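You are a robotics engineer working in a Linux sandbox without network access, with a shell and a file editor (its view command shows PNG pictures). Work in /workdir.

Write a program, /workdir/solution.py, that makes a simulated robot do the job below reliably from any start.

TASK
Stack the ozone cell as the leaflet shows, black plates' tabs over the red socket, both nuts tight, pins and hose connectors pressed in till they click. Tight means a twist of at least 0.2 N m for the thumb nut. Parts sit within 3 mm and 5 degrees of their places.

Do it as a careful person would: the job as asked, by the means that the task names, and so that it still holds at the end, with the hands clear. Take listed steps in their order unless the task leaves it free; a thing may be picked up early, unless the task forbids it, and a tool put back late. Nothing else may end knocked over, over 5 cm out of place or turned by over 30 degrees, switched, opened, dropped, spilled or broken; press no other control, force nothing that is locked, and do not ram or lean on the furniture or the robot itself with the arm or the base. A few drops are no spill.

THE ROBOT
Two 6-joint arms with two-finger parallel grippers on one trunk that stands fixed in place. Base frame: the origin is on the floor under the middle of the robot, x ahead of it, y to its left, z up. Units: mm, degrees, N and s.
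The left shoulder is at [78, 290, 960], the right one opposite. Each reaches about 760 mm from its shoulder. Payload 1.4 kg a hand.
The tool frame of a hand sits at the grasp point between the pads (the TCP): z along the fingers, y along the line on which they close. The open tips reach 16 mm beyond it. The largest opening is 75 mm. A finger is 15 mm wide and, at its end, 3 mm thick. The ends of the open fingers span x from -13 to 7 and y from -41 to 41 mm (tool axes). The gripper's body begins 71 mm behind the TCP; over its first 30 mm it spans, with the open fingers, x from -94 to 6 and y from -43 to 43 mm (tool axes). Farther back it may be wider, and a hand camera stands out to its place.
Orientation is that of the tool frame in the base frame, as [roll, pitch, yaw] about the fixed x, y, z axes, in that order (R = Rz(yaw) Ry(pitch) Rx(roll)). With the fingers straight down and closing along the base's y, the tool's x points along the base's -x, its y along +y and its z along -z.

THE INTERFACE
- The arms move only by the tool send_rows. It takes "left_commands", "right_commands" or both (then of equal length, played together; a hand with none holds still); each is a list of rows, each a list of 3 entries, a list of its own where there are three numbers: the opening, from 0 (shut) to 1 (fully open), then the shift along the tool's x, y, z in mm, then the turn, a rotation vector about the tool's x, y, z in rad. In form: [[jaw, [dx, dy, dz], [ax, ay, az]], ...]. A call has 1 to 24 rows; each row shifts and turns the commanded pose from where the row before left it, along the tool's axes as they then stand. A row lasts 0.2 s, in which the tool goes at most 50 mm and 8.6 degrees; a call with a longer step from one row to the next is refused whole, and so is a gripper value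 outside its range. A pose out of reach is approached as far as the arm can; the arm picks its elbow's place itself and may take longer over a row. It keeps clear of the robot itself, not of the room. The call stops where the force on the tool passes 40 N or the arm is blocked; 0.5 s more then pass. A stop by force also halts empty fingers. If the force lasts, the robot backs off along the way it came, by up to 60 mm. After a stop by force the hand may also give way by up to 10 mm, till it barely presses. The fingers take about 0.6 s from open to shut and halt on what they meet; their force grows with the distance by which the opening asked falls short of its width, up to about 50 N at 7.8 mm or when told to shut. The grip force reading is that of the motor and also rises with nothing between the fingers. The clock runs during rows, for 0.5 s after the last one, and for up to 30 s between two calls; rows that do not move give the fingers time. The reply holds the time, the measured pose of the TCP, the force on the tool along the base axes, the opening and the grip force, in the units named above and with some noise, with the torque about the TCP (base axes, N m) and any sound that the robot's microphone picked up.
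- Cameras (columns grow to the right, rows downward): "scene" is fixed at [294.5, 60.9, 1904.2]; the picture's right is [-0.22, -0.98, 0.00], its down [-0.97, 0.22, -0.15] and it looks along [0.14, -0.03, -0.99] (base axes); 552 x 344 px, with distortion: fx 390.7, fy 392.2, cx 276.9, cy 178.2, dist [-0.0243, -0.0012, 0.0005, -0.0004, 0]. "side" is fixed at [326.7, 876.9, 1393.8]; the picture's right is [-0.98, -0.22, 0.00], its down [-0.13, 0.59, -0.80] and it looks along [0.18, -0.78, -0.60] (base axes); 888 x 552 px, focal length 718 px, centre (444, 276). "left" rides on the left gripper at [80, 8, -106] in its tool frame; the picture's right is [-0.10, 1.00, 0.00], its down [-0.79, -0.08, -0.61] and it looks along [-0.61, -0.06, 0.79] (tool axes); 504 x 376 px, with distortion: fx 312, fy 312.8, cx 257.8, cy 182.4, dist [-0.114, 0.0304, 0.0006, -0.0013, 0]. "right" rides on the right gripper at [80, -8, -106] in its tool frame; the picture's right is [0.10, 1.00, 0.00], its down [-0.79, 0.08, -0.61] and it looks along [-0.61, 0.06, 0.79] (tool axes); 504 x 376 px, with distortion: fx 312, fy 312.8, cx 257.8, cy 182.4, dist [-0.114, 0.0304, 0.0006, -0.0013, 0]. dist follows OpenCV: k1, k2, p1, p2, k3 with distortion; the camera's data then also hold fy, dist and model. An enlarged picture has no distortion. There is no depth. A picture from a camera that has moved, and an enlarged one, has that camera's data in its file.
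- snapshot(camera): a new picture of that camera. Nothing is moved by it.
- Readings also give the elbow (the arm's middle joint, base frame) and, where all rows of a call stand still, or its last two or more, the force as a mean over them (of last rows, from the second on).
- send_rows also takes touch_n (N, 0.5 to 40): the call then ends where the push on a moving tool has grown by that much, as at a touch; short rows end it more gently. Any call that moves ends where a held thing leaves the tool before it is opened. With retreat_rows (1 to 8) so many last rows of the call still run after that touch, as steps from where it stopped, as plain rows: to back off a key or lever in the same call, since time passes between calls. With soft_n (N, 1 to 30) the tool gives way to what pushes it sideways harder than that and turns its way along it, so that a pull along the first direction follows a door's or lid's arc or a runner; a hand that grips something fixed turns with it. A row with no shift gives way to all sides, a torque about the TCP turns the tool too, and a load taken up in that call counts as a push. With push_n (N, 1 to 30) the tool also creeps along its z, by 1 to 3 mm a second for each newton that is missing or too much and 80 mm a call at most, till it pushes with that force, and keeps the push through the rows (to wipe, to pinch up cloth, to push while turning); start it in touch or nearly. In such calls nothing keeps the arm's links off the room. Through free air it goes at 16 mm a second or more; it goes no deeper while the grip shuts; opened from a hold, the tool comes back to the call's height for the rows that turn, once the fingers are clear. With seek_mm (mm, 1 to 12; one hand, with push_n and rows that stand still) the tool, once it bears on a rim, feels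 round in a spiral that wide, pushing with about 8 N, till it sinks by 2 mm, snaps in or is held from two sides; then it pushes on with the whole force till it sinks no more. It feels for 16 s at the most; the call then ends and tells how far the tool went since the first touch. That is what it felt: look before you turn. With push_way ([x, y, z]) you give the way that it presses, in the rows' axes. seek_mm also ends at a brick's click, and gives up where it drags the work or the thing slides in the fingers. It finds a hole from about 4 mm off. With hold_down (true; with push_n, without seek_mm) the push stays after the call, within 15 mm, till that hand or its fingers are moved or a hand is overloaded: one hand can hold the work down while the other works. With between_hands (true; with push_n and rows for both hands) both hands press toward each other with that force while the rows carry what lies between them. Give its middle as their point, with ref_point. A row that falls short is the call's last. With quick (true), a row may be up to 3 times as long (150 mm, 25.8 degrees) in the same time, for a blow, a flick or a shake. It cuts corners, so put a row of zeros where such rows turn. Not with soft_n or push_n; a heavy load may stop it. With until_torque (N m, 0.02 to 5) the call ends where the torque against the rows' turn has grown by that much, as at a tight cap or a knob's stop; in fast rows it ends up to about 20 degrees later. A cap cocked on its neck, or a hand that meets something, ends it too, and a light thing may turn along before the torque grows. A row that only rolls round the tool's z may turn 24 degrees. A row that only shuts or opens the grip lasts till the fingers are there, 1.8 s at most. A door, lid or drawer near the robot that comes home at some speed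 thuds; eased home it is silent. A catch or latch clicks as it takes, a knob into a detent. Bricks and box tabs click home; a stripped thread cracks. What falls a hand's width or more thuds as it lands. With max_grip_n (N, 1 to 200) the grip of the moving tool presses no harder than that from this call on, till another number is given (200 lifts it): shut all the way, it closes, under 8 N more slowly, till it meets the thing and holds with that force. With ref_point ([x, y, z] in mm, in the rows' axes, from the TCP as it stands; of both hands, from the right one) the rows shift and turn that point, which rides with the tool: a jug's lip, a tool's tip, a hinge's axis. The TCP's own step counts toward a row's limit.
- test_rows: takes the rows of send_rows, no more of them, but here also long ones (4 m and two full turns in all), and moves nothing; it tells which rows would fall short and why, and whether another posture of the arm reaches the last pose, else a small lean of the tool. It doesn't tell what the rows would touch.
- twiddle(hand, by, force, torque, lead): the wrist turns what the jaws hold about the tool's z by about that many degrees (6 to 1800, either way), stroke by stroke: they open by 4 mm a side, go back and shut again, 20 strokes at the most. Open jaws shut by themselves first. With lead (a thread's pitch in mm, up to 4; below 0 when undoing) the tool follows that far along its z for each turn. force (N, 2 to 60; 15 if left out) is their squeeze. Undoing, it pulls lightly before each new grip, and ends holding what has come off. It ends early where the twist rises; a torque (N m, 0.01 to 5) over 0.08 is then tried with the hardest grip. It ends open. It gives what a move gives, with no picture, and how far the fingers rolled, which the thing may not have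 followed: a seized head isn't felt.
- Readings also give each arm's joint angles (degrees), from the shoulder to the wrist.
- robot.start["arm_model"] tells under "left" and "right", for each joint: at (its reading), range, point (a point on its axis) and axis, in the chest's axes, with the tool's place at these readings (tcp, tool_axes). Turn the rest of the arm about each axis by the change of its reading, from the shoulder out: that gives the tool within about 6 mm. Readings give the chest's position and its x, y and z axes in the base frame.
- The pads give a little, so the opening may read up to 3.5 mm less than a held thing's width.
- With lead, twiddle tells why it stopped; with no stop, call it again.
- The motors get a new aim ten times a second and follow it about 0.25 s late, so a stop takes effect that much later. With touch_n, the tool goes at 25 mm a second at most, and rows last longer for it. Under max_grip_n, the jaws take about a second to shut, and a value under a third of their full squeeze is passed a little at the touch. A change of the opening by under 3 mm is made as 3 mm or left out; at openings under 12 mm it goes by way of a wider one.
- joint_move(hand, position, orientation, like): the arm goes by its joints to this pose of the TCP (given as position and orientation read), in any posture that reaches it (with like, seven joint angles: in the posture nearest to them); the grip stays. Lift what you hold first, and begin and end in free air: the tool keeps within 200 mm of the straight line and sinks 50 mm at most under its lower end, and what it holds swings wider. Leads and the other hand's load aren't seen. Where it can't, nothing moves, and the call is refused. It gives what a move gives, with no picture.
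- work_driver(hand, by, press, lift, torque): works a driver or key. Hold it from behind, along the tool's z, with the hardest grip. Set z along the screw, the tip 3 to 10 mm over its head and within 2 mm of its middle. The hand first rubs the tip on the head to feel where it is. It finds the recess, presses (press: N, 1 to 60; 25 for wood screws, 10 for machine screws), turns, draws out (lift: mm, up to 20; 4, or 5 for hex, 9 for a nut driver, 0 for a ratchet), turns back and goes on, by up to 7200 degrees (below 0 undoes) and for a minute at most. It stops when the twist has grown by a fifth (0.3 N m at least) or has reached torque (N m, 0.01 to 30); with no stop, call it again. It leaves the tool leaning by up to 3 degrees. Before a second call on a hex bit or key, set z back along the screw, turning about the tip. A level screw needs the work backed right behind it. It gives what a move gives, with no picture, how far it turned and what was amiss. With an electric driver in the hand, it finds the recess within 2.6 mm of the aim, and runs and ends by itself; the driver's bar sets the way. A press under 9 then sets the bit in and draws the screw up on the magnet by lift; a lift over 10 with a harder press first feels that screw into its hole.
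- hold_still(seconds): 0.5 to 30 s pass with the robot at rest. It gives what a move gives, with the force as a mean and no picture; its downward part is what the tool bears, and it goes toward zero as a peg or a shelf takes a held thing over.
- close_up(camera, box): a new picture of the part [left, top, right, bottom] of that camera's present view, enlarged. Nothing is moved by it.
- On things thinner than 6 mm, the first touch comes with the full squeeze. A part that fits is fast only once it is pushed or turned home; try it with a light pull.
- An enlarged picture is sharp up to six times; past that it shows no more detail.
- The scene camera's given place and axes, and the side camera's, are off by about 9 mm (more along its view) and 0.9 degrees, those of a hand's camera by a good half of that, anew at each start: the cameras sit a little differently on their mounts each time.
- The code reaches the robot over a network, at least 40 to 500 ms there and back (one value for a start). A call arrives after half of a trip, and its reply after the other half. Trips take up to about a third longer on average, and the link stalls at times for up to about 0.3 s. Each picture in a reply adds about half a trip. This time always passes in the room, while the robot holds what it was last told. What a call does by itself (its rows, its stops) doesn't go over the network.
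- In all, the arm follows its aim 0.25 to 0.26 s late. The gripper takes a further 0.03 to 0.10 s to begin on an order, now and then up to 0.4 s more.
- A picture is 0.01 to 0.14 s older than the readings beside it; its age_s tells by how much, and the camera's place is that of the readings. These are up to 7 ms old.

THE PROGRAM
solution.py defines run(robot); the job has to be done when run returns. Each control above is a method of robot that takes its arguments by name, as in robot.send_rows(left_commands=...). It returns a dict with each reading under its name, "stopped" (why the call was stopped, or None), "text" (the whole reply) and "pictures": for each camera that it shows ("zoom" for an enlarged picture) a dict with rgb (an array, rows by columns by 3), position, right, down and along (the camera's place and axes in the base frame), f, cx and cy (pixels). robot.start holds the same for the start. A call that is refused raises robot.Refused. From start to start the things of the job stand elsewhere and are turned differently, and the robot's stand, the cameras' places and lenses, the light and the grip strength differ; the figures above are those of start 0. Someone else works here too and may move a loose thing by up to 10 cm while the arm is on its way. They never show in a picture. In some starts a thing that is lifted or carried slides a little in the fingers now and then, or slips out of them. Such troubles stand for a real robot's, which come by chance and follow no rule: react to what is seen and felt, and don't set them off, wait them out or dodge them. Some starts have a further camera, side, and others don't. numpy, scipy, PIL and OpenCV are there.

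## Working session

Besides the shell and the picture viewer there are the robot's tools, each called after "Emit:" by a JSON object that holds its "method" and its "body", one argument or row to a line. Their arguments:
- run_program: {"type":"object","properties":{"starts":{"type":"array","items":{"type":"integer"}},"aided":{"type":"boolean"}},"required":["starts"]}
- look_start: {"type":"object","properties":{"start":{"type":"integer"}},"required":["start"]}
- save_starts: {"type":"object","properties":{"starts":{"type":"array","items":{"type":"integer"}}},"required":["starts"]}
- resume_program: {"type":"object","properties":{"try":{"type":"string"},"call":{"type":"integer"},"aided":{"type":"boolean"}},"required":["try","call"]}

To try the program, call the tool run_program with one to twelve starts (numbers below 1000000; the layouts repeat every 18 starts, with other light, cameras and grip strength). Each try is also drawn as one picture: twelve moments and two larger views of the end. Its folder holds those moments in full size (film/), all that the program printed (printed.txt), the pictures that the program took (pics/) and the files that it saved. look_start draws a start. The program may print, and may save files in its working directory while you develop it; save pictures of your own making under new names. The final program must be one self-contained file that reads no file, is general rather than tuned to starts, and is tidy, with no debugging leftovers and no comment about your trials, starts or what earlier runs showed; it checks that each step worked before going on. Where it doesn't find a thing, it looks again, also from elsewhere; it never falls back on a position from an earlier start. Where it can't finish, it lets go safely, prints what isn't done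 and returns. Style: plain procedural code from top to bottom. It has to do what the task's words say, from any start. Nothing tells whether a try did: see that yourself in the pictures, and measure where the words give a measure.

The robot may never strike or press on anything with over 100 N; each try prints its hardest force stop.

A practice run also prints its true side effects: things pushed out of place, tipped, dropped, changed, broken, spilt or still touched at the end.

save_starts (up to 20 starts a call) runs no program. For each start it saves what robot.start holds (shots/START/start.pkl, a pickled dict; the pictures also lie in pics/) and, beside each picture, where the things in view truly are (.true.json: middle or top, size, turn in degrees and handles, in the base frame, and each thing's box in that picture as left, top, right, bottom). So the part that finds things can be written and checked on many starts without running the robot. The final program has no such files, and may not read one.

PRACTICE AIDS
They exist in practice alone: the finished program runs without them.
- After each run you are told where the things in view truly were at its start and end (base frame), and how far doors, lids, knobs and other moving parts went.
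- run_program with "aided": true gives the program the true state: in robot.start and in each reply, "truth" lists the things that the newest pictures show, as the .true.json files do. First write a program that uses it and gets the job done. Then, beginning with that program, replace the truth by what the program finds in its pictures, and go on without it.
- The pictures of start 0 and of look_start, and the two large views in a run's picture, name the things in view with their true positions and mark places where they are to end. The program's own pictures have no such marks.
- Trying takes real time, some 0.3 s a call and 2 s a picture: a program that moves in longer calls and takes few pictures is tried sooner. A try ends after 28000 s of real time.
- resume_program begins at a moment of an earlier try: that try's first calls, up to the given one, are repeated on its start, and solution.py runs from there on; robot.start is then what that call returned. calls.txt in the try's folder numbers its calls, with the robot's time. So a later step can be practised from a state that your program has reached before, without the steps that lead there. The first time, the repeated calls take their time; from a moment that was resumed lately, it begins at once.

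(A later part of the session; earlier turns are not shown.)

```bash
cd /workdir && wc -l src/*.py dev/*.py && cat build.sh
```

```text
   163 src/10_geometry.py
   139 src/20_models.py
   140 src/30_edges.py
   155 src/40_motion.py
   200 src/50_seeing.py
   296 src/55_survey.py
   309 src/60_planning.py
   266 src/70_handling.py
    43 src/80_job.py
     2 dev/L.py
    61 dev/debug.py
    22 dev/dims.py
    84 dev/e10.py
    29 dev/e11.py
    20 dev/e12.py
    18 dev/e13.py
    29 dev/e14.py
    22 dev/e2.py
    21 dev/e3.py
    12 dev/e4.py
    35 dev/kin.py
    80 dev/lib0.py
     5 dev/m1.py
    18 dev/meas.py
     6 dev/o1.py
    14 dev/o2.py
    23 dev/o3.py
     9 dev/o4.py
    13 dev/o5.py
    25 dev/o6.py
    24 dev/o7.py
     9 dev/t1.py
    13 dev/t10.py
    14 dev/t11.py
    15 dev/t12.py
    19 dev/t13.py
    27 dev/t2.py
    30 dev/t3.py
    14 dev/t4.py
    10 dev/t5.py
    11 dev/t6.py
    48 dev/t7.py
     8 dev/t8.py
   121 dev/vis0.py
  2622 total
#!/bin/bash
# ./build.sh            -> final program
# ./build.sh dev/x.py   -> library + debugging hooks + test main
cd /workdir
if [ -z "$1" ]; then python3 - <<'P'
import glob
open('solution.py','w').write('\n\n'.join(open(f).read().strip('\n')+'\n' for f in sorted(glob.glob('src/*.py'))))
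P
else (for f in src/*.py; do cat $f; echo; echo; done; cat dev/debug.py; for f in "$@"; do cat $f; done) > solution.py; fi
python3 -m py_compile solution.py
```

```bash
cd /workdir && cat src/10_geometry.py src/20_models.py
```

```text
"""Builds the ozone cell: gaskets and plates, end plate, bushes, nuts, pins, hose connectors.

The overhead camera finds the parts roughly. The hand cameras then fit edge models to
them, which also tells how far the arms truly lie from their readings. Every part is
measured in the fingers before it is set down, and looked at again afterwards.
Lengths are in mm; poses are 4 x 4 matrices in the base frame.
"""
import cv2
import numpy as np
from scipy.spatial.transform import Rotation

rad, deg, norm = np.radians, np.degrees, np.linalg.norm
UP = np.array([0.0, 0.0, 1.0])
TABLE = 740.0
SIDE = {'left': 1.0, 'right': -1.0}
OTHER = {'left': 'right', 'right': 'left'}

S = {}        # the robot, its last reply and the estimate of the arms' errors
ARM = {}      # per hand: commanded pose, jaw, camera mount, what it holds
THINGS = []   # everything known on the table


class Trouble(Exception):
    """A step did not work out."""


# ---------------------------------------------------------------- geometry

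def rx(a):
    c, s = np.cos(a), np.sin(a)
    return np.array([[1, 0, 0], [0, c, -s], [0, s, c]])


def ry(a):
    c, s = np.cos(a), np.sin(a)
    return np.array([[c, 0, s], [0, 1, 0], [-s, 0, c]])


def rz(a):
    c, s = np.cos(a), np.sin(a)
    return np.array([[c, -s, 0], [s, c, 0], [0, 0, 1]])


def rotm(v):
    return cv2.Rodrigues(np.asarray(v, float))[0]


def rotvec(R):
    return Rotation.from_matrix(R).as_rotvec()


def pose(R=np.eye(3), p=(0, 0, 0)):
    T = np.eye(4)
    T[:3, :3], T[:3, 3] = R, p
    return T


def flat(x, y, z, yaw=0.0):
    return pose(rz(yaw), (x, y, z))


def inv(T):
    return pose(T[:3, :3].T, -T[:3, :3].T @ T[:3, 3])


def apply(T, P):
    return np.asarray(P, float) @ T[:3, :3].T + T[:3, 3]


def nudged(T, x):
    """T, shifted and turned along its own axes by the six numbers x."""
    return T @ pose(rotm(x[3:]), x[:3])


def twist(D):
    return np.r_[D[:3, 3], rotvec(D[:3, :3])]


def shifted(T, v):
    return pose(T[:3, :3], T[:3, 3] + v)


def raised(T, dz):
    return shifted(T, UP * dz)


def yaw_of(T):
    return np.arctan2(T[1, 0], T[0, 0])


def wrap(a):
    return (a + np.pi) % (2 * np.pi) - np.pi


def unit(v):
    return v / norm(v)


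def heading(a):
    return np.array([np.cos(a), np.sin(a), 0.0])


def downward(yaw, lean=0.0, way=0.0):
    """Tool axes with the fingers down, turned by yaw, and leant to point toward the azimuth way."""
    return rotm(heading(way - np.pi / 2) * lean) @ rz(yaw) @ np.diag([-1.0, 1.0, -1.0])


# ---------------------------------------------------------------- kinematics

JOINT_LOW = rad([-140, -80, 24, -87, -87, -117])
JOINT_HIGH = rad([140, 115, 172, 87, 87, 117])


def shoulder(hand):
    return np.array([60.0, 300.0 * SIDE[hand], 960.0])


def bearing(hand, p):
    d = p - shoulder(hand)
    return np.arctan2(d[1], d[0])


def reach_to(hand, p):
    return norm((p - shoulder(hand))[:2])


def forward(hand, q):
    R = rz(q[0])
    p = shoulder(hand) + R @ [20, 0, 0]
    for angle, link in zip(q[1:4], ([0, 0, 264], [-60, 0, 245], [0, 0, 74])):
        R = R @ ry(angle)
        p = p + R @ link
    R = R @ rx(q[4]) @ rz(q[5])
    return pose(R, p + R @ [44, 0, 166.4])


def inverse(hand, T):
    """Joint angles for one tool pose or many, elbow up; NaN where a pose is out of reach."""
    R = T[..., :3, :3]
    w = R @ [-44, 0, -166.4] + T[..., :3, 3] - shoulder(hand)
    turn = np.arctan2(w[..., 1], w[..., 0])
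    c, s = np.cos(turn)[..., None], np.sin(turn)[..., None]
    ahead, aside = c * R[..., 0, :] + s * R[..., 1, :], c * R[..., 1, :] - s * R[..., 0, :]
    pitch = np.arctan2(ahead[..., 2], R[..., 2, 2]) % (2 * np.pi)
    r, z = np.hypot(w[..., 0], w[..., 1]) - 20 - 74 * np.sin(pitch), w[..., 2] - 74 * np.cos(pitch)
    fore = np.hypot(60, 245)
    c = (r * r + z * z - 264 ** 2 - fore ** 2) / (2 * 264 * fore)
    bend = np.where(np.abs(c) <= 1, np.arccos(c.clip(-1, 1)), np.nan)
    upper = np.arctan2(r, z) - np.arctan2(fore * np.sin(bend), 264 + fore * c)
    elbow = bend + np.arctan2(60, 245)
    return np.stack([turn, upper, elbow, pitch - upper - elbow,
                     -np.arcsin(aside[..., 2].clip(-1, 1)), np.arctan2(aside[..., 0], aside[..., 1])], -1)


def jacobian(hand, q):
    """Motion of the TCP and turn of the tool, in base axes, for each joint."""
    T = forward(hand, q)
    J = np.zeros((6, 6))
    for j, e in enumerate(np.eye(6) * 1e-5):
        U = forward(hand, q + e)
        D = U[:3, :3] @ T[:3, :3].T
        J[:, j] = np.r_[U[:3, 3] - T[:3, 3], D[2, 1], D[0, 2], D[1, 0]] / 1e-5
    return J
# ---------------------------------------------------------------- shapes of the parts

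def box(x0, x1, y0, y1, z0, z1, foot=True):
    return 'box', np.array([x0, y0, z0], float), np.array([x1, y1, z1], float), foot


def rod(x, r, z0, z1, foot=True):
    return 'rod', x, 0.0, r, z0, z1, foot


def ring(x, y, r, z):
    return 'ring', x, y, r, z


def frame(x0, x1, y0, y1, z):
    return 'frame', x0, x1, y0, y1, z


FLAT = ('gasket', 'black plate', 'grey plate', 'end plate')
THICK = dict(zip(FLAT, (5.0, 2.0, 2.0, 12.0)))
STUD_X, SOCKET_X, PORT_X = 62.0, 98.5, 20.0
BED_Z, STUD_Z, SOCKET_Z = 24.0, 94.5, 22.0

PLATE = ([box(-75, 75, -26, 26, 0, 2), box(74, 109, -12, 12, 0, 2), ring(SOCKET_X, 0, 5, 2)]
         + [ring(x, 0, 4, 2) for x in (-STUD_X, STUD_X)]
         + [ring(x, y, 3, 2) for x in (-36, -12, 12, 36) for y in (-8, 8)])
PIN = [rod(0, 3, 0, 58), rod(0, 7.5, 59.5, 81)]
SHAPE = {
    'gasket': [box(-75, 75, -26, 26, 0, 5), frame(-46, 46, -16, 16, 5),
               ring(STUD_X, 0, 4, 5), ring(-STUD_X, 0, 4, 5)],
    'black plate': PLATE,
    'grey plate': PLATE,
    'end plate': [box(-75, 75, -26, 26, 0, 12)]
    + [s for k in (-1, 1) for s in (ring(k * STUD_X, 0, 4, 12), rod(k * PORT_X, 9, 12, 18),
                                    ring(k * PORT_X, 0, 4.3, 18))],
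    'base': [box(-119.4, 119.4, -49.7, 49.7, 0, 10), box(-75, 75, -26, 26, 10, BED_Z)]
    + [s for k in (-1, 1) for s in (rod(k * STUD_X, 3, BED_Z, STUD_Z), rod(k * SOCKET_X, 10, 10, SOCKET_Z),
                                    ring(k * SOCKET_X, 0, 3.2, SOCKET_Z),
                                    frame(k * SOCKET_X - 18, k * SOCKET_X + 18, 29, 43, 10.2))],
    'bush': [rod(0, 8.8, 0, 9.9), ring(0, 0, 3.6, 10)],
    'nut': [rod(0, 13, 6, 16), rod(0, 7, 0, 6), ring(0, 0, 3.2, 16)],
    'red pin': PIN,
    'black pin': PIN,
    'connector': [rod(0, 4, 0, 14), rod(0, 8, 14, 29), rod(0, 5.5, 29, 38), rod(0, 5, 38, 47)],
    'holder': [box(-100, 100, -22.5, 22.5, 0, 35)],
    'rack': [box(-59, 59, -156, 156, 0, 5), box(-59, -49, -156, 156, 5, 17), box(49, 59, -156, 156, 5, 17)],
    'small rack': [box(-59, 59, -32, 32, 0, 5), box(-59, -49, -32, 32, 5, 17), box(49, 59, -32, 32, 5, 17)],
}

# Corners of a finger: x, thickness outward from the pad, z.
FINGER = np.array([[6, 0, 16], [7.4, 1.9, 14.6], [8.3, 6.4, -13.5], [7.6, 24.9, -55],
                   [-8.7, 0, 16.8], [-36.3, 0, -30]])
FINGER_EDGES = [(0, 1), (1, 2), (2, 3), (0, 4), (4, 5)]


def finger(points, side, width):
    return np.asarray(points, float) * [1, side, 1] + [0, side * width / 2, 0]


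def segment(a, b, step):
    a, b = np.array(a, float), np.array(b, float)
    n = max(1, int(norm(b - a) / step))
    return a + np.outer((np.arange(n) + 0.5) / n, b - a), np.tile(unit(b - a), (n, 1))


def circle(x, y, r, z, step):
    n = max(12, int(3 * np.pi * r / step))
    a = np.arange(n) * 2 * np.pi / n
    return (np.c_[x + r * np.cos(a), y + r * np.sin(a), np.full(n, z)],
            np.c_[-np.sin(a), np.cos(a), np.zeros(n)])


def hidden(shape, eye, P, grow=-0.3):
    """Which of the points P lie behind the shape's solids as seen from the eye."""
    d = P - eye
    d = np.where(np.abs(d) < 1e-9, 1e-9, d)
    end = 1 - 0.6 / norm(d, axis=1)
    out = np.zeros(len(P), bool)
    for s in shape:
        if s[0] == 'part':
            back = inv(s[2])
            out |= hidden(s[1], apply(back, eye), apply(back, P), grow)
            continue
        if s[0] == 'box':
            a, b = (s[1] - grow - eye) / d, (s[2] + grow - eye) / d
            t0, t1 = np.minimum(a, b).max(1), np.maximum(a, b).min(1)
        elif s[0] == 'rod':
            o = eye[:2] - s[1:3]
            A, B = (d[:, :2] ** 2).sum(1), d[:, :2] @ o
            root = np.sqrt(np.maximum(B * B - A * (o @ o - (s[3] + grow) ** 2), 0))
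            a, b = (s[4] - grow - eye[2]) / d[:, 2], (s[5] + grow - eye[2]) / d[:, 2]
            t0 = np.maximum((-B - root) / A, np.minimum(a, b))
            t1 = np.minimum((-B + root) / A, np.maximum(a, b))
        else:
            continue
        out |= (t0 < t1) & (t0 < end) & (t1 > 0)
    return out


def outline(shape, eye, step):
    """Points and tangents along those edges of a shape that the eye sees."""
    E = []
    for s in shape:
        if s[0] == 'part':
            P, t = outline(s[1], apply(inv(s[2]), eye), step)
            E.append((apply(s[2], P), t @ s[2][:3, :3].T))
        elif s[0] == 'line':
            E.append(segment(s[1], s[2], step))
        elif s[0] == 'ring':
            E.append(circle(*s[1:], step))
        elif s[0] == 'frame':
            _, x0, x1, y0, y1, z = s
            c = [(x0, y0, z), (x1, y0, z), (x1, y1, z), (x0, y1, z)]
            E += [segment(c[i - 1], c[i], step) for i in range(4)]
        elif s[0] == 'box':
            (x0, y0, z0), (x1, y1, z1) = s[1], s[2]
            c = [(x0, y0), (x1, y0), (x1, y1), (x0, y1)]
            faces = [eye[1] < y0, eye[0] > x1, eye[1] > y1, eye[0] < x0]
            for i in range(4):
                a, b = c[i], c[(i + 1) % 4]
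                E.append(segment((*a, z1), (*b, z1), step))
                if faces[i] and s[3]:
                    E.append(segment((*a, z0), (*b, z0), step))
                if (faces[i] or faces[i - 1]) and z1 - z0 > 6:
                    E.append(segment((*a, z0), (*a, z1), step))
        else:
            _, x, y, r, z0, z1, foot = s
            for z, cap in [(z1, eye[2] > z1)] + [(z0, eye[2] < z0)] * foot:
                P, t = circle(x, y, r, z, step)
                m = cap | (((eye[:2] - P[:, :2]) * (P[:, :2] - [x, y])).sum(1) > 0)
                E.append((P[m], t[m]))
            o = eye[:2] - [x, y]
            if norm(o) > 1.05 * r:
                for a in np.arctan2(o[1], o[0]) + np.array([1, -1]) * np.arccos(r / norm(o)):
                    c = (x + r * np.cos(a), y + r * np.sin(a))
                    E.append(segment((*c, z0), (*c, z1), step))
    P, t = (np.concatenate(a) for a in zip(*E))
    m = ~hidden(shape, eye, P)
    return P[m], t[m]
```

```bash
cd /workdir && cat src/30_edges.py src/40_motion.py
```

```text
# ---------------------------------------------------------------- fitting shapes to pictures

def given_pose(pic):
    return pose(np.array([pic['right'], pic['down'], pic['along']]).T, pic['position'])


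def pixels(pic, c):
    """Pixel coordinates of points given in the camera's axes."""
    x = c[..., :2] / np.maximum(c[..., 2:], 1e-3)
    if 'dist' in pic:
        k1, k2, p1, p2, k3 = pic['dist']
        a, b = np.clip(x[..., 0], -3, 3), np.clip(x[..., 1], -3, 3)
        r2 = a * a + b * b
        g = 1 + np.minimum(r2, 2) * (k1 + np.minimum(r2, 2) * (k2 + np.minimum(r2, 2) * k3))
        x = np.stack([a * g + 2 * p1 * a * b + p2 * (r2 + 2 * a * a),
                      b * g + p1 * (r2 + 2 * b * b) + 2 * p2 * a * b], -1)
    return x * [pic['f'], pic.get('fy', pic['f'])] + [pic['cx'] - 0.5, pic['cy'] - 0.5]


def sample(image, uv):
    uv = uv.astype(np.float32)
    return cv2.remap(image, uv[..., 0], uv[..., 1], cv2.INTER_LINEAR)


def gradients(rgb, blur=0.8):
    im = cv2.GaussianBlur(16 * np.sqrt(rgb.astype(np.float32) + 8), (0, 0), blur)
    return cv2.Sobel(im, cv2.CV_32F, 1, 0, scale=1 / 8), cv2.Sobel(im, cv2.CV_32F, 0, 1, scale=1 / 8)


def prepared(pic):
    pic = dict(pic, free=np.ones(pic['rgb'].shape[:2], np.uint8), screens=[])
    pic['gx'], pic['gy'] = gradients(pic['rgb'])
    return pic


def edge_points(pic, shape, T, spacing=4):
    """The shape's unhidden edge points at pose T in the camera, with their pixels and normals."""
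    step = max(0.4, spacing * norm(T[:3, 3]) / pic['f'])
    P, t = outline(shape, inv(T)[:3, 3], step)
    c = apply(T, P)
    uv = pixels(pic, c)
    d = pixels(pic, c + 0.1 * t @ T[:3, :3].T) - uv
    n = np.c_[d[:, 1], -d[:, 0]] / (norm(d, axis=1, keepdims=True) + 1e-9)
    h, w = pic['free'].shape
    m = (c[:, 2] > 20) & (uv > 2).all(1) & (uv[:, 0] < w - 3) & (uv[:, 1] < h - 3)
    m[m] = pic['free'][uv[m, 1].round().astype(int), uv[m, 0].round().astype(int)] > 0
    for other, U in pic['screens']:
        m &= ~hidden(other, inv(U)[:3, 3], apply(inv(U), c), grow=1.0)
    return P[m], uv[m], n[m]


def nearest_edges(pic, uv, n, span):
    """Offset along each normal to the likeliest edge within span pixels, and its weight."""
    s = np.arange(-span - 1, span + 1.01, 0.5)
    X = uv[:, None] + s[None, :, None] * n[:, None]
    gx, gy = sample(pic['gx'], X), sample(pic['gy'], X)
    a, b = n[:, 0, None, None], n[:, 1, None, None]
    g = norm(gx * a + gy * b, axis=2)
    mid = g[:, 1:-1]
    peak = (mid >= g[:, :-2]) & (mid > g[:, 2:]) & (mid > 2) & (g > 1.5 * norm(gx * b - gy * a, axis=2))[:, 1:-1]
    score = peak * np.sqrt(mid) * np.exp(-0.5 * (s[1:-1] / (0.6 * span)) ** 2)
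    i, j = np.arange(len(uv)), score.argmax(1) + 1
    before, top, after = g[i, j - 1], g[i, j], g[i, j + 1]
    offset = s[j] + 0.25 * np.clip((before - after) / np.minimum(before - 2 * top + after, -1e-6), -1, 1)
    return offset, np.where(score.max(1) > 0, np.minimum(1, top / 8), 0)


def fit(pic, shape, T, prior, spans=(6, 4, 3, 2, 1.5, 1.5), T0=None):
    """Pull the shape onto the picture's edges.

    prior holds standard deviations (or an information matrix) about T0 in the shape's axes.
    Gives the pose, the share of edge points that match, their number and the information.
    """
    T0 = T if T0 is None else T0
    W = prior if np.ndim(prior) == 2 else np.diag(1 / np.square(prior))
    for span in spans:
        P, uv, n = edge_points(pic, shape, T)
        if len(P) < 8:
            return T, 0.0, 0, np.zeros((6, 6))
        offset, weight = nearest_edges(pic, uv, n, span)
        goal = (uv * n).sum(1) + offset
        for _ in range(3):
            u = (pixels(pic, apply(T, P)) * n).sum(1)
            J = np.array([((pixels(pic, apply(nudged(T, e), P)) * n).sum(1) - u) / e.sum()
                          for e in np.diag([0.01] * 3 + [1e-4] * 3)]).T
            r = goal - u
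            w = weight / (1 + (r / (0.3 * span)) ** 2) ** 2
            H = (J.T * w) @ J
            T = nudged(T, np.linalg.solve(H + W, (J.T * w) @ r - W @ twist(inv(T0) @ T)))
    return T, float(((np.abs(r) < 1) & (weight > 0.25)).mean()), len(P), H


def edge_maps(gx, gy, free, blur):
    """For eight directions, how clearly an edge of that direction runs near each pixel."""
    maps = []
    for a in np.arange(8) * np.pi / 8:
        g = norm(gx * np.cos(a) + gy * np.sin(a), axis=2) - norm(gy * np.cos(a) - gx * np.sin(a), axis=2)
        g = np.maximum(g - 0.5, 0)
        g = cv2.dilate((g / (g + 5) * free).astype(np.float32), np.ones((2 * blur - 1, 2 * blur - 1), np.uint8))
        maps.append(cv2.GaussianBlur(g, (0, 0), 0.6 * blur))
    return np.array(maps)


def search(pic, shape, T, shift, turn=0, blur=2, axes=(0, 1), about=2):
    """Slide the shape along two of its axes and turn it about one; gives the pose that fits best."""
    if ('maps', blur) not in pic:
        pic['maps', blur] = edge_maps(pic['gx'], pic['gy'], pic['free'], blur)
    maps = pic['maps', blur]
    h, w = maps.shape[1:]
    step = 1.3 * blur * norm(T[:3, 3]) / pic['f']
    lines = [np.arange(-(s // step), s // step + 1) * step for s in np.broadcast_to(shift, 2)]
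    G = np.zeros((len(lines[0]) * len(lines[1]), 3))
    G[:, axes] = np.array(np.meshgrid(*lines)).reshape(2, -1).T
    best = (T, 0.0)
    for a in np.arange(-turn, turn + 0.1, 2.0):
        R = rotm(np.eye(3)[about] * rad(a))
        P, uv, n = edge_points(pic, shape, T @ pose(R), 7)
        if len(P) < 8:
            continue
        way = np.round(np.arctan2(n[:, 1], n[:, 0]) * 8 / np.pi).astype(int) % 8
        U = pixels(pic, apply(T @ pose(R), P)[None] + (G @ T[:3, :3].T)[:, None]).round().astype(int)
        score = maps[way[None], U[..., 1].clip(0, h - 1), U[..., 0].clip(0, w - 1)].mean(1)
        if score.max() > best[1]:
            best = (T @ pose(R, G[score.argmax()]), score.max())
    return best


def fit_mount(pic, mount, width):
    """Where the hand's camera truly sits, from the outline of the open fingers."""
    shape = [('line', *finger(FINGER[[a, b]], side, width)) for side in (-1, 1) for a, b in FINGER_EDGES]
    T0 = inv(mount)
    best = (0.0, mount)
    for depth in (-8, -4, 0, 4, 8):
        along = pose(p=shifted(T0, [0, 0, depth])[:3, 3])
        turned = [('line', T0[:3, :3] @ s[1], T0[:3, :3] @ s[2]) for s in shape]
        U = search(pic, turned, along, 11)[0] @ pose(T0[:3, :3])
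        U, share, _, _ = fit(pic, shape, U, [8, 8, 8, 0.004, 0.004, 0.004], T0=T0)
        if share > best[0]:
            best = (share, inv(U))
    return best[1], best[0]
# ---------------------------------------------------------------- moving the arms

# How far friction keeps each joint behind its aim, and how stiff the joints are (N mm per rad).
FRICTION = rad([0.3, 0.9, 0.5, 0.4, 0.4, 0.25])
STIFFNESS = np.array([80e3, 80e3, 80e3, 10e3, 10e3, 10e3])
# Joints come to rest most evenly when they always make their last motion the same way.
LAST_WAY = np.array([1, 1, 1, -1, 1, 1])
SHOULDER = np.eye(6)[1]


def call(name, **arguments):
    S['reply'] = getattr(S['robot'], name)(**arguments)
    return S['reply']


def reading(hand):
    reply = S['reply']
    R = Rotation.from_euler('xyz', reply[hand + '_orientation'], degrees=True).as_matrix()
    return pose(R, reply[hand + '_position'])


def read_joints(hand):
    q = inverse(hand, reading(hand))
    if np.isnan(q).any():
        a, s = rad(S['reply'][hand + '_joint angles']), SIDE[hand]
        q = np.array([-s * a[0], a[1], a[3], a[4], -s * (a[5] - np.pi / 2), -s * a[6]])
    return q


def offsets(hand):
    """How far the joints truly stand from their readings."""
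    x = S['x'][ARM[hand]['slot']:][:12]
    return x[:6] + x[6:]


def tool(hand):
    """Where the tool truly is."""
    return forward(hand, read_joints(hand) + offsets(hand))


def aim(hand):
    """Where the tool is truly meant to be."""
    return forward(hand, ARM[hand]['q'] + offsets(hand))


def joints_for(hand, T):
    q = inverse(hand, T)
    if np.isnan(q).any():
        raise Trouble('a pose is out of reach')
    return q - offsets(hand)


def width(hand):
    return S['reply'][hand + '_grip_width']


def resync(hand):
    ARM[hand].update(q=read_joints(hand), sent=reading(hand), way=np.zeros(6), push=np.zeros(6))


def play(hand, path, pace=1.0, **options):
    """Send the arm through joint aims, in rows short enough, making up for sag and friction."""
    arm = ARM[hand]
    aims, last = [], arm['q']
    for q in path:
        a, b = forward(hand, last), forward(hand, q)
        n = int(max(norm((b - a)[:3, 3]) / 42, deg(np.abs(q - last).max()) / 7, deg(norm(twist(inv(a) @ b)[3:])) / 7) / pace) + 1
        aims += [last + (q - last) * k / n for k in range(1, n + 1)]
        last = q
    rows, sent = [], arm['sent']
    for q in aims:
        arm['way'] = np.clip(arm['way'] + 4 * (q - arm['q']) / FRICTION, -1, 1)
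        arm['q'] = q
        goal = forward(hand, q + arm['trim'] + arm['push'] + FRICTION * arm['way'])
        whole = twist(inv(sent) @ goal)
        for left in range(int(max(norm(whole[:3]) / 49, deg(norm(whole[3:])) / 8.4)) + 1, 0, -1):
            # The robot takes rows to 0.1 mm and 0.01 degrees; what is cut off goes into the next row.
            move = twist(inv(sent) @ goal) / left
            move = np.r_[move[:3].round(1), rad(deg(move[3:]).round(2))]
            rows.append([arm['jaw'], move[:3].tolist(), move[3:].tolist()])
            sent = nudged(sent, move)
    arm['sent'] = sent
    for i in range(0, len(rows), 24):
        send(hand, rows[i:i + 24], **options)


def send(hand, rows, **options):
    stopped = call('send_rows', **{hand + '_commands': rows}, **options)['stopped']
    if stopped:
        resync(hand)
        raise Trouble(f'the {hand} arm was stopped: {stopped}')


def jaws(hand, opening, force=200):
    ARM[hand]['jaw'] = float(np.clip(opening / 75, 0, 1))
    send(hand, [[ARM[hand]['jaw'], [0, 0, 0], [0, 0, 0]]], max_grip_n=force)
    return width(hand)


def between(A, B, n):
    turn = rotvec(A[:3, :3].T @ B[:3, :3])
    return [pose(A[:3, :3] @ rotm(turn * k / n), A[:3, 3] + (B[:3, 3] - A[:3, 3]) * k / n) for k in range(1, n + 1)]


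def line(hand, T, step=8.0, rest=1):
    """Go straight to T in steps of about so many mm, and rest there for some rows."""
    A = aim(hand)
    n = int(max(norm(T[:3, 3] - A[:3, 3]) / step, deg(norm(twist(inv(A) @ T)[3:])) / 5)) + 1
    play(hand, [joints_for(hand, U) for U in between(A, T, n) + [T] * rest])


def swung(hand, q, dz):
    """These joints with only the shoulder turned, so that the tool rises by about dz."""
    return q - SHOULDER * dz / reach_to(hand, forward(hand, q)[:3, 3])


def risen(hand, q, dz):
    """These joints with the tool straight higher by dz where the arm reaches that, else swung higher."""
    up = inverse(hand, raised(forward(hand, q + offsets(hand)), dz)) - offsets(hand)
    return up if (up > JOINT_LOW + rad([3, 3, 8, 3, 3, 3])).all() and (up < JOINT_HIGH - rad(3)).all() else swung(hand, q, dz)


def rise(hand, dz, step=8.0):
    q, n = ARM[hand]['q'], int(dz / step) + 1
    top = risen(hand, q, dz)
    play(hand, [q + (top - q) * min(k / n, 1) for k in range(1, n + 3)])


def landing_miss(hand, T, points):
    """By how much points that ride with the tool would miss their places at T, if only the shoulder went on."""
    q, goal = read_joints(hand) + offsets(hand), apply(T, points)
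    for _ in range(2):
        q = swung(hand, q, (goal - apply(forward(hand, q), points))[:, 2].mean())
    return (apply(forward(hand, q), points) - goal)[:, :2]


def hover(hand, T, height, points, tolerance, tries=6):
    """Come to rest so that the shoulder alone, going down by height, takes the tool to T."""
    arm = ARM[hand]
    q = swung(hand, joints_for(hand, T), height)
    back = q - 1.6 * FRICTION * LAST_WAY
    for k in range(tries):
        play(hand, [back] * 3 + [q + (back - q) * (1 - s) ** 2 for s in np.arange(1, 13) / 12] + [q], pace=0.4)
        miss = norm(landing_miss(hand, T, points), axis=1).max()
        lag = q - read_joints(hand)
        if miss < tolerance * (1 + 0.15 * k) and abs(lag[1]) < rad(0.4):
            break
        arm['trim'] = arm['trim'] + lag * (1.0 if k == 0 else 0.6)
    return miss


def sink(hand, depth, step=2.0):
    """Go down by the shoulder alone."""
    q, n = ARM[hand]['q'], int(depth / step) + 1
    play(hand, [swung(hand, q, -depth * min(k / n, 1)) for k in range(1, n + 2)])
```

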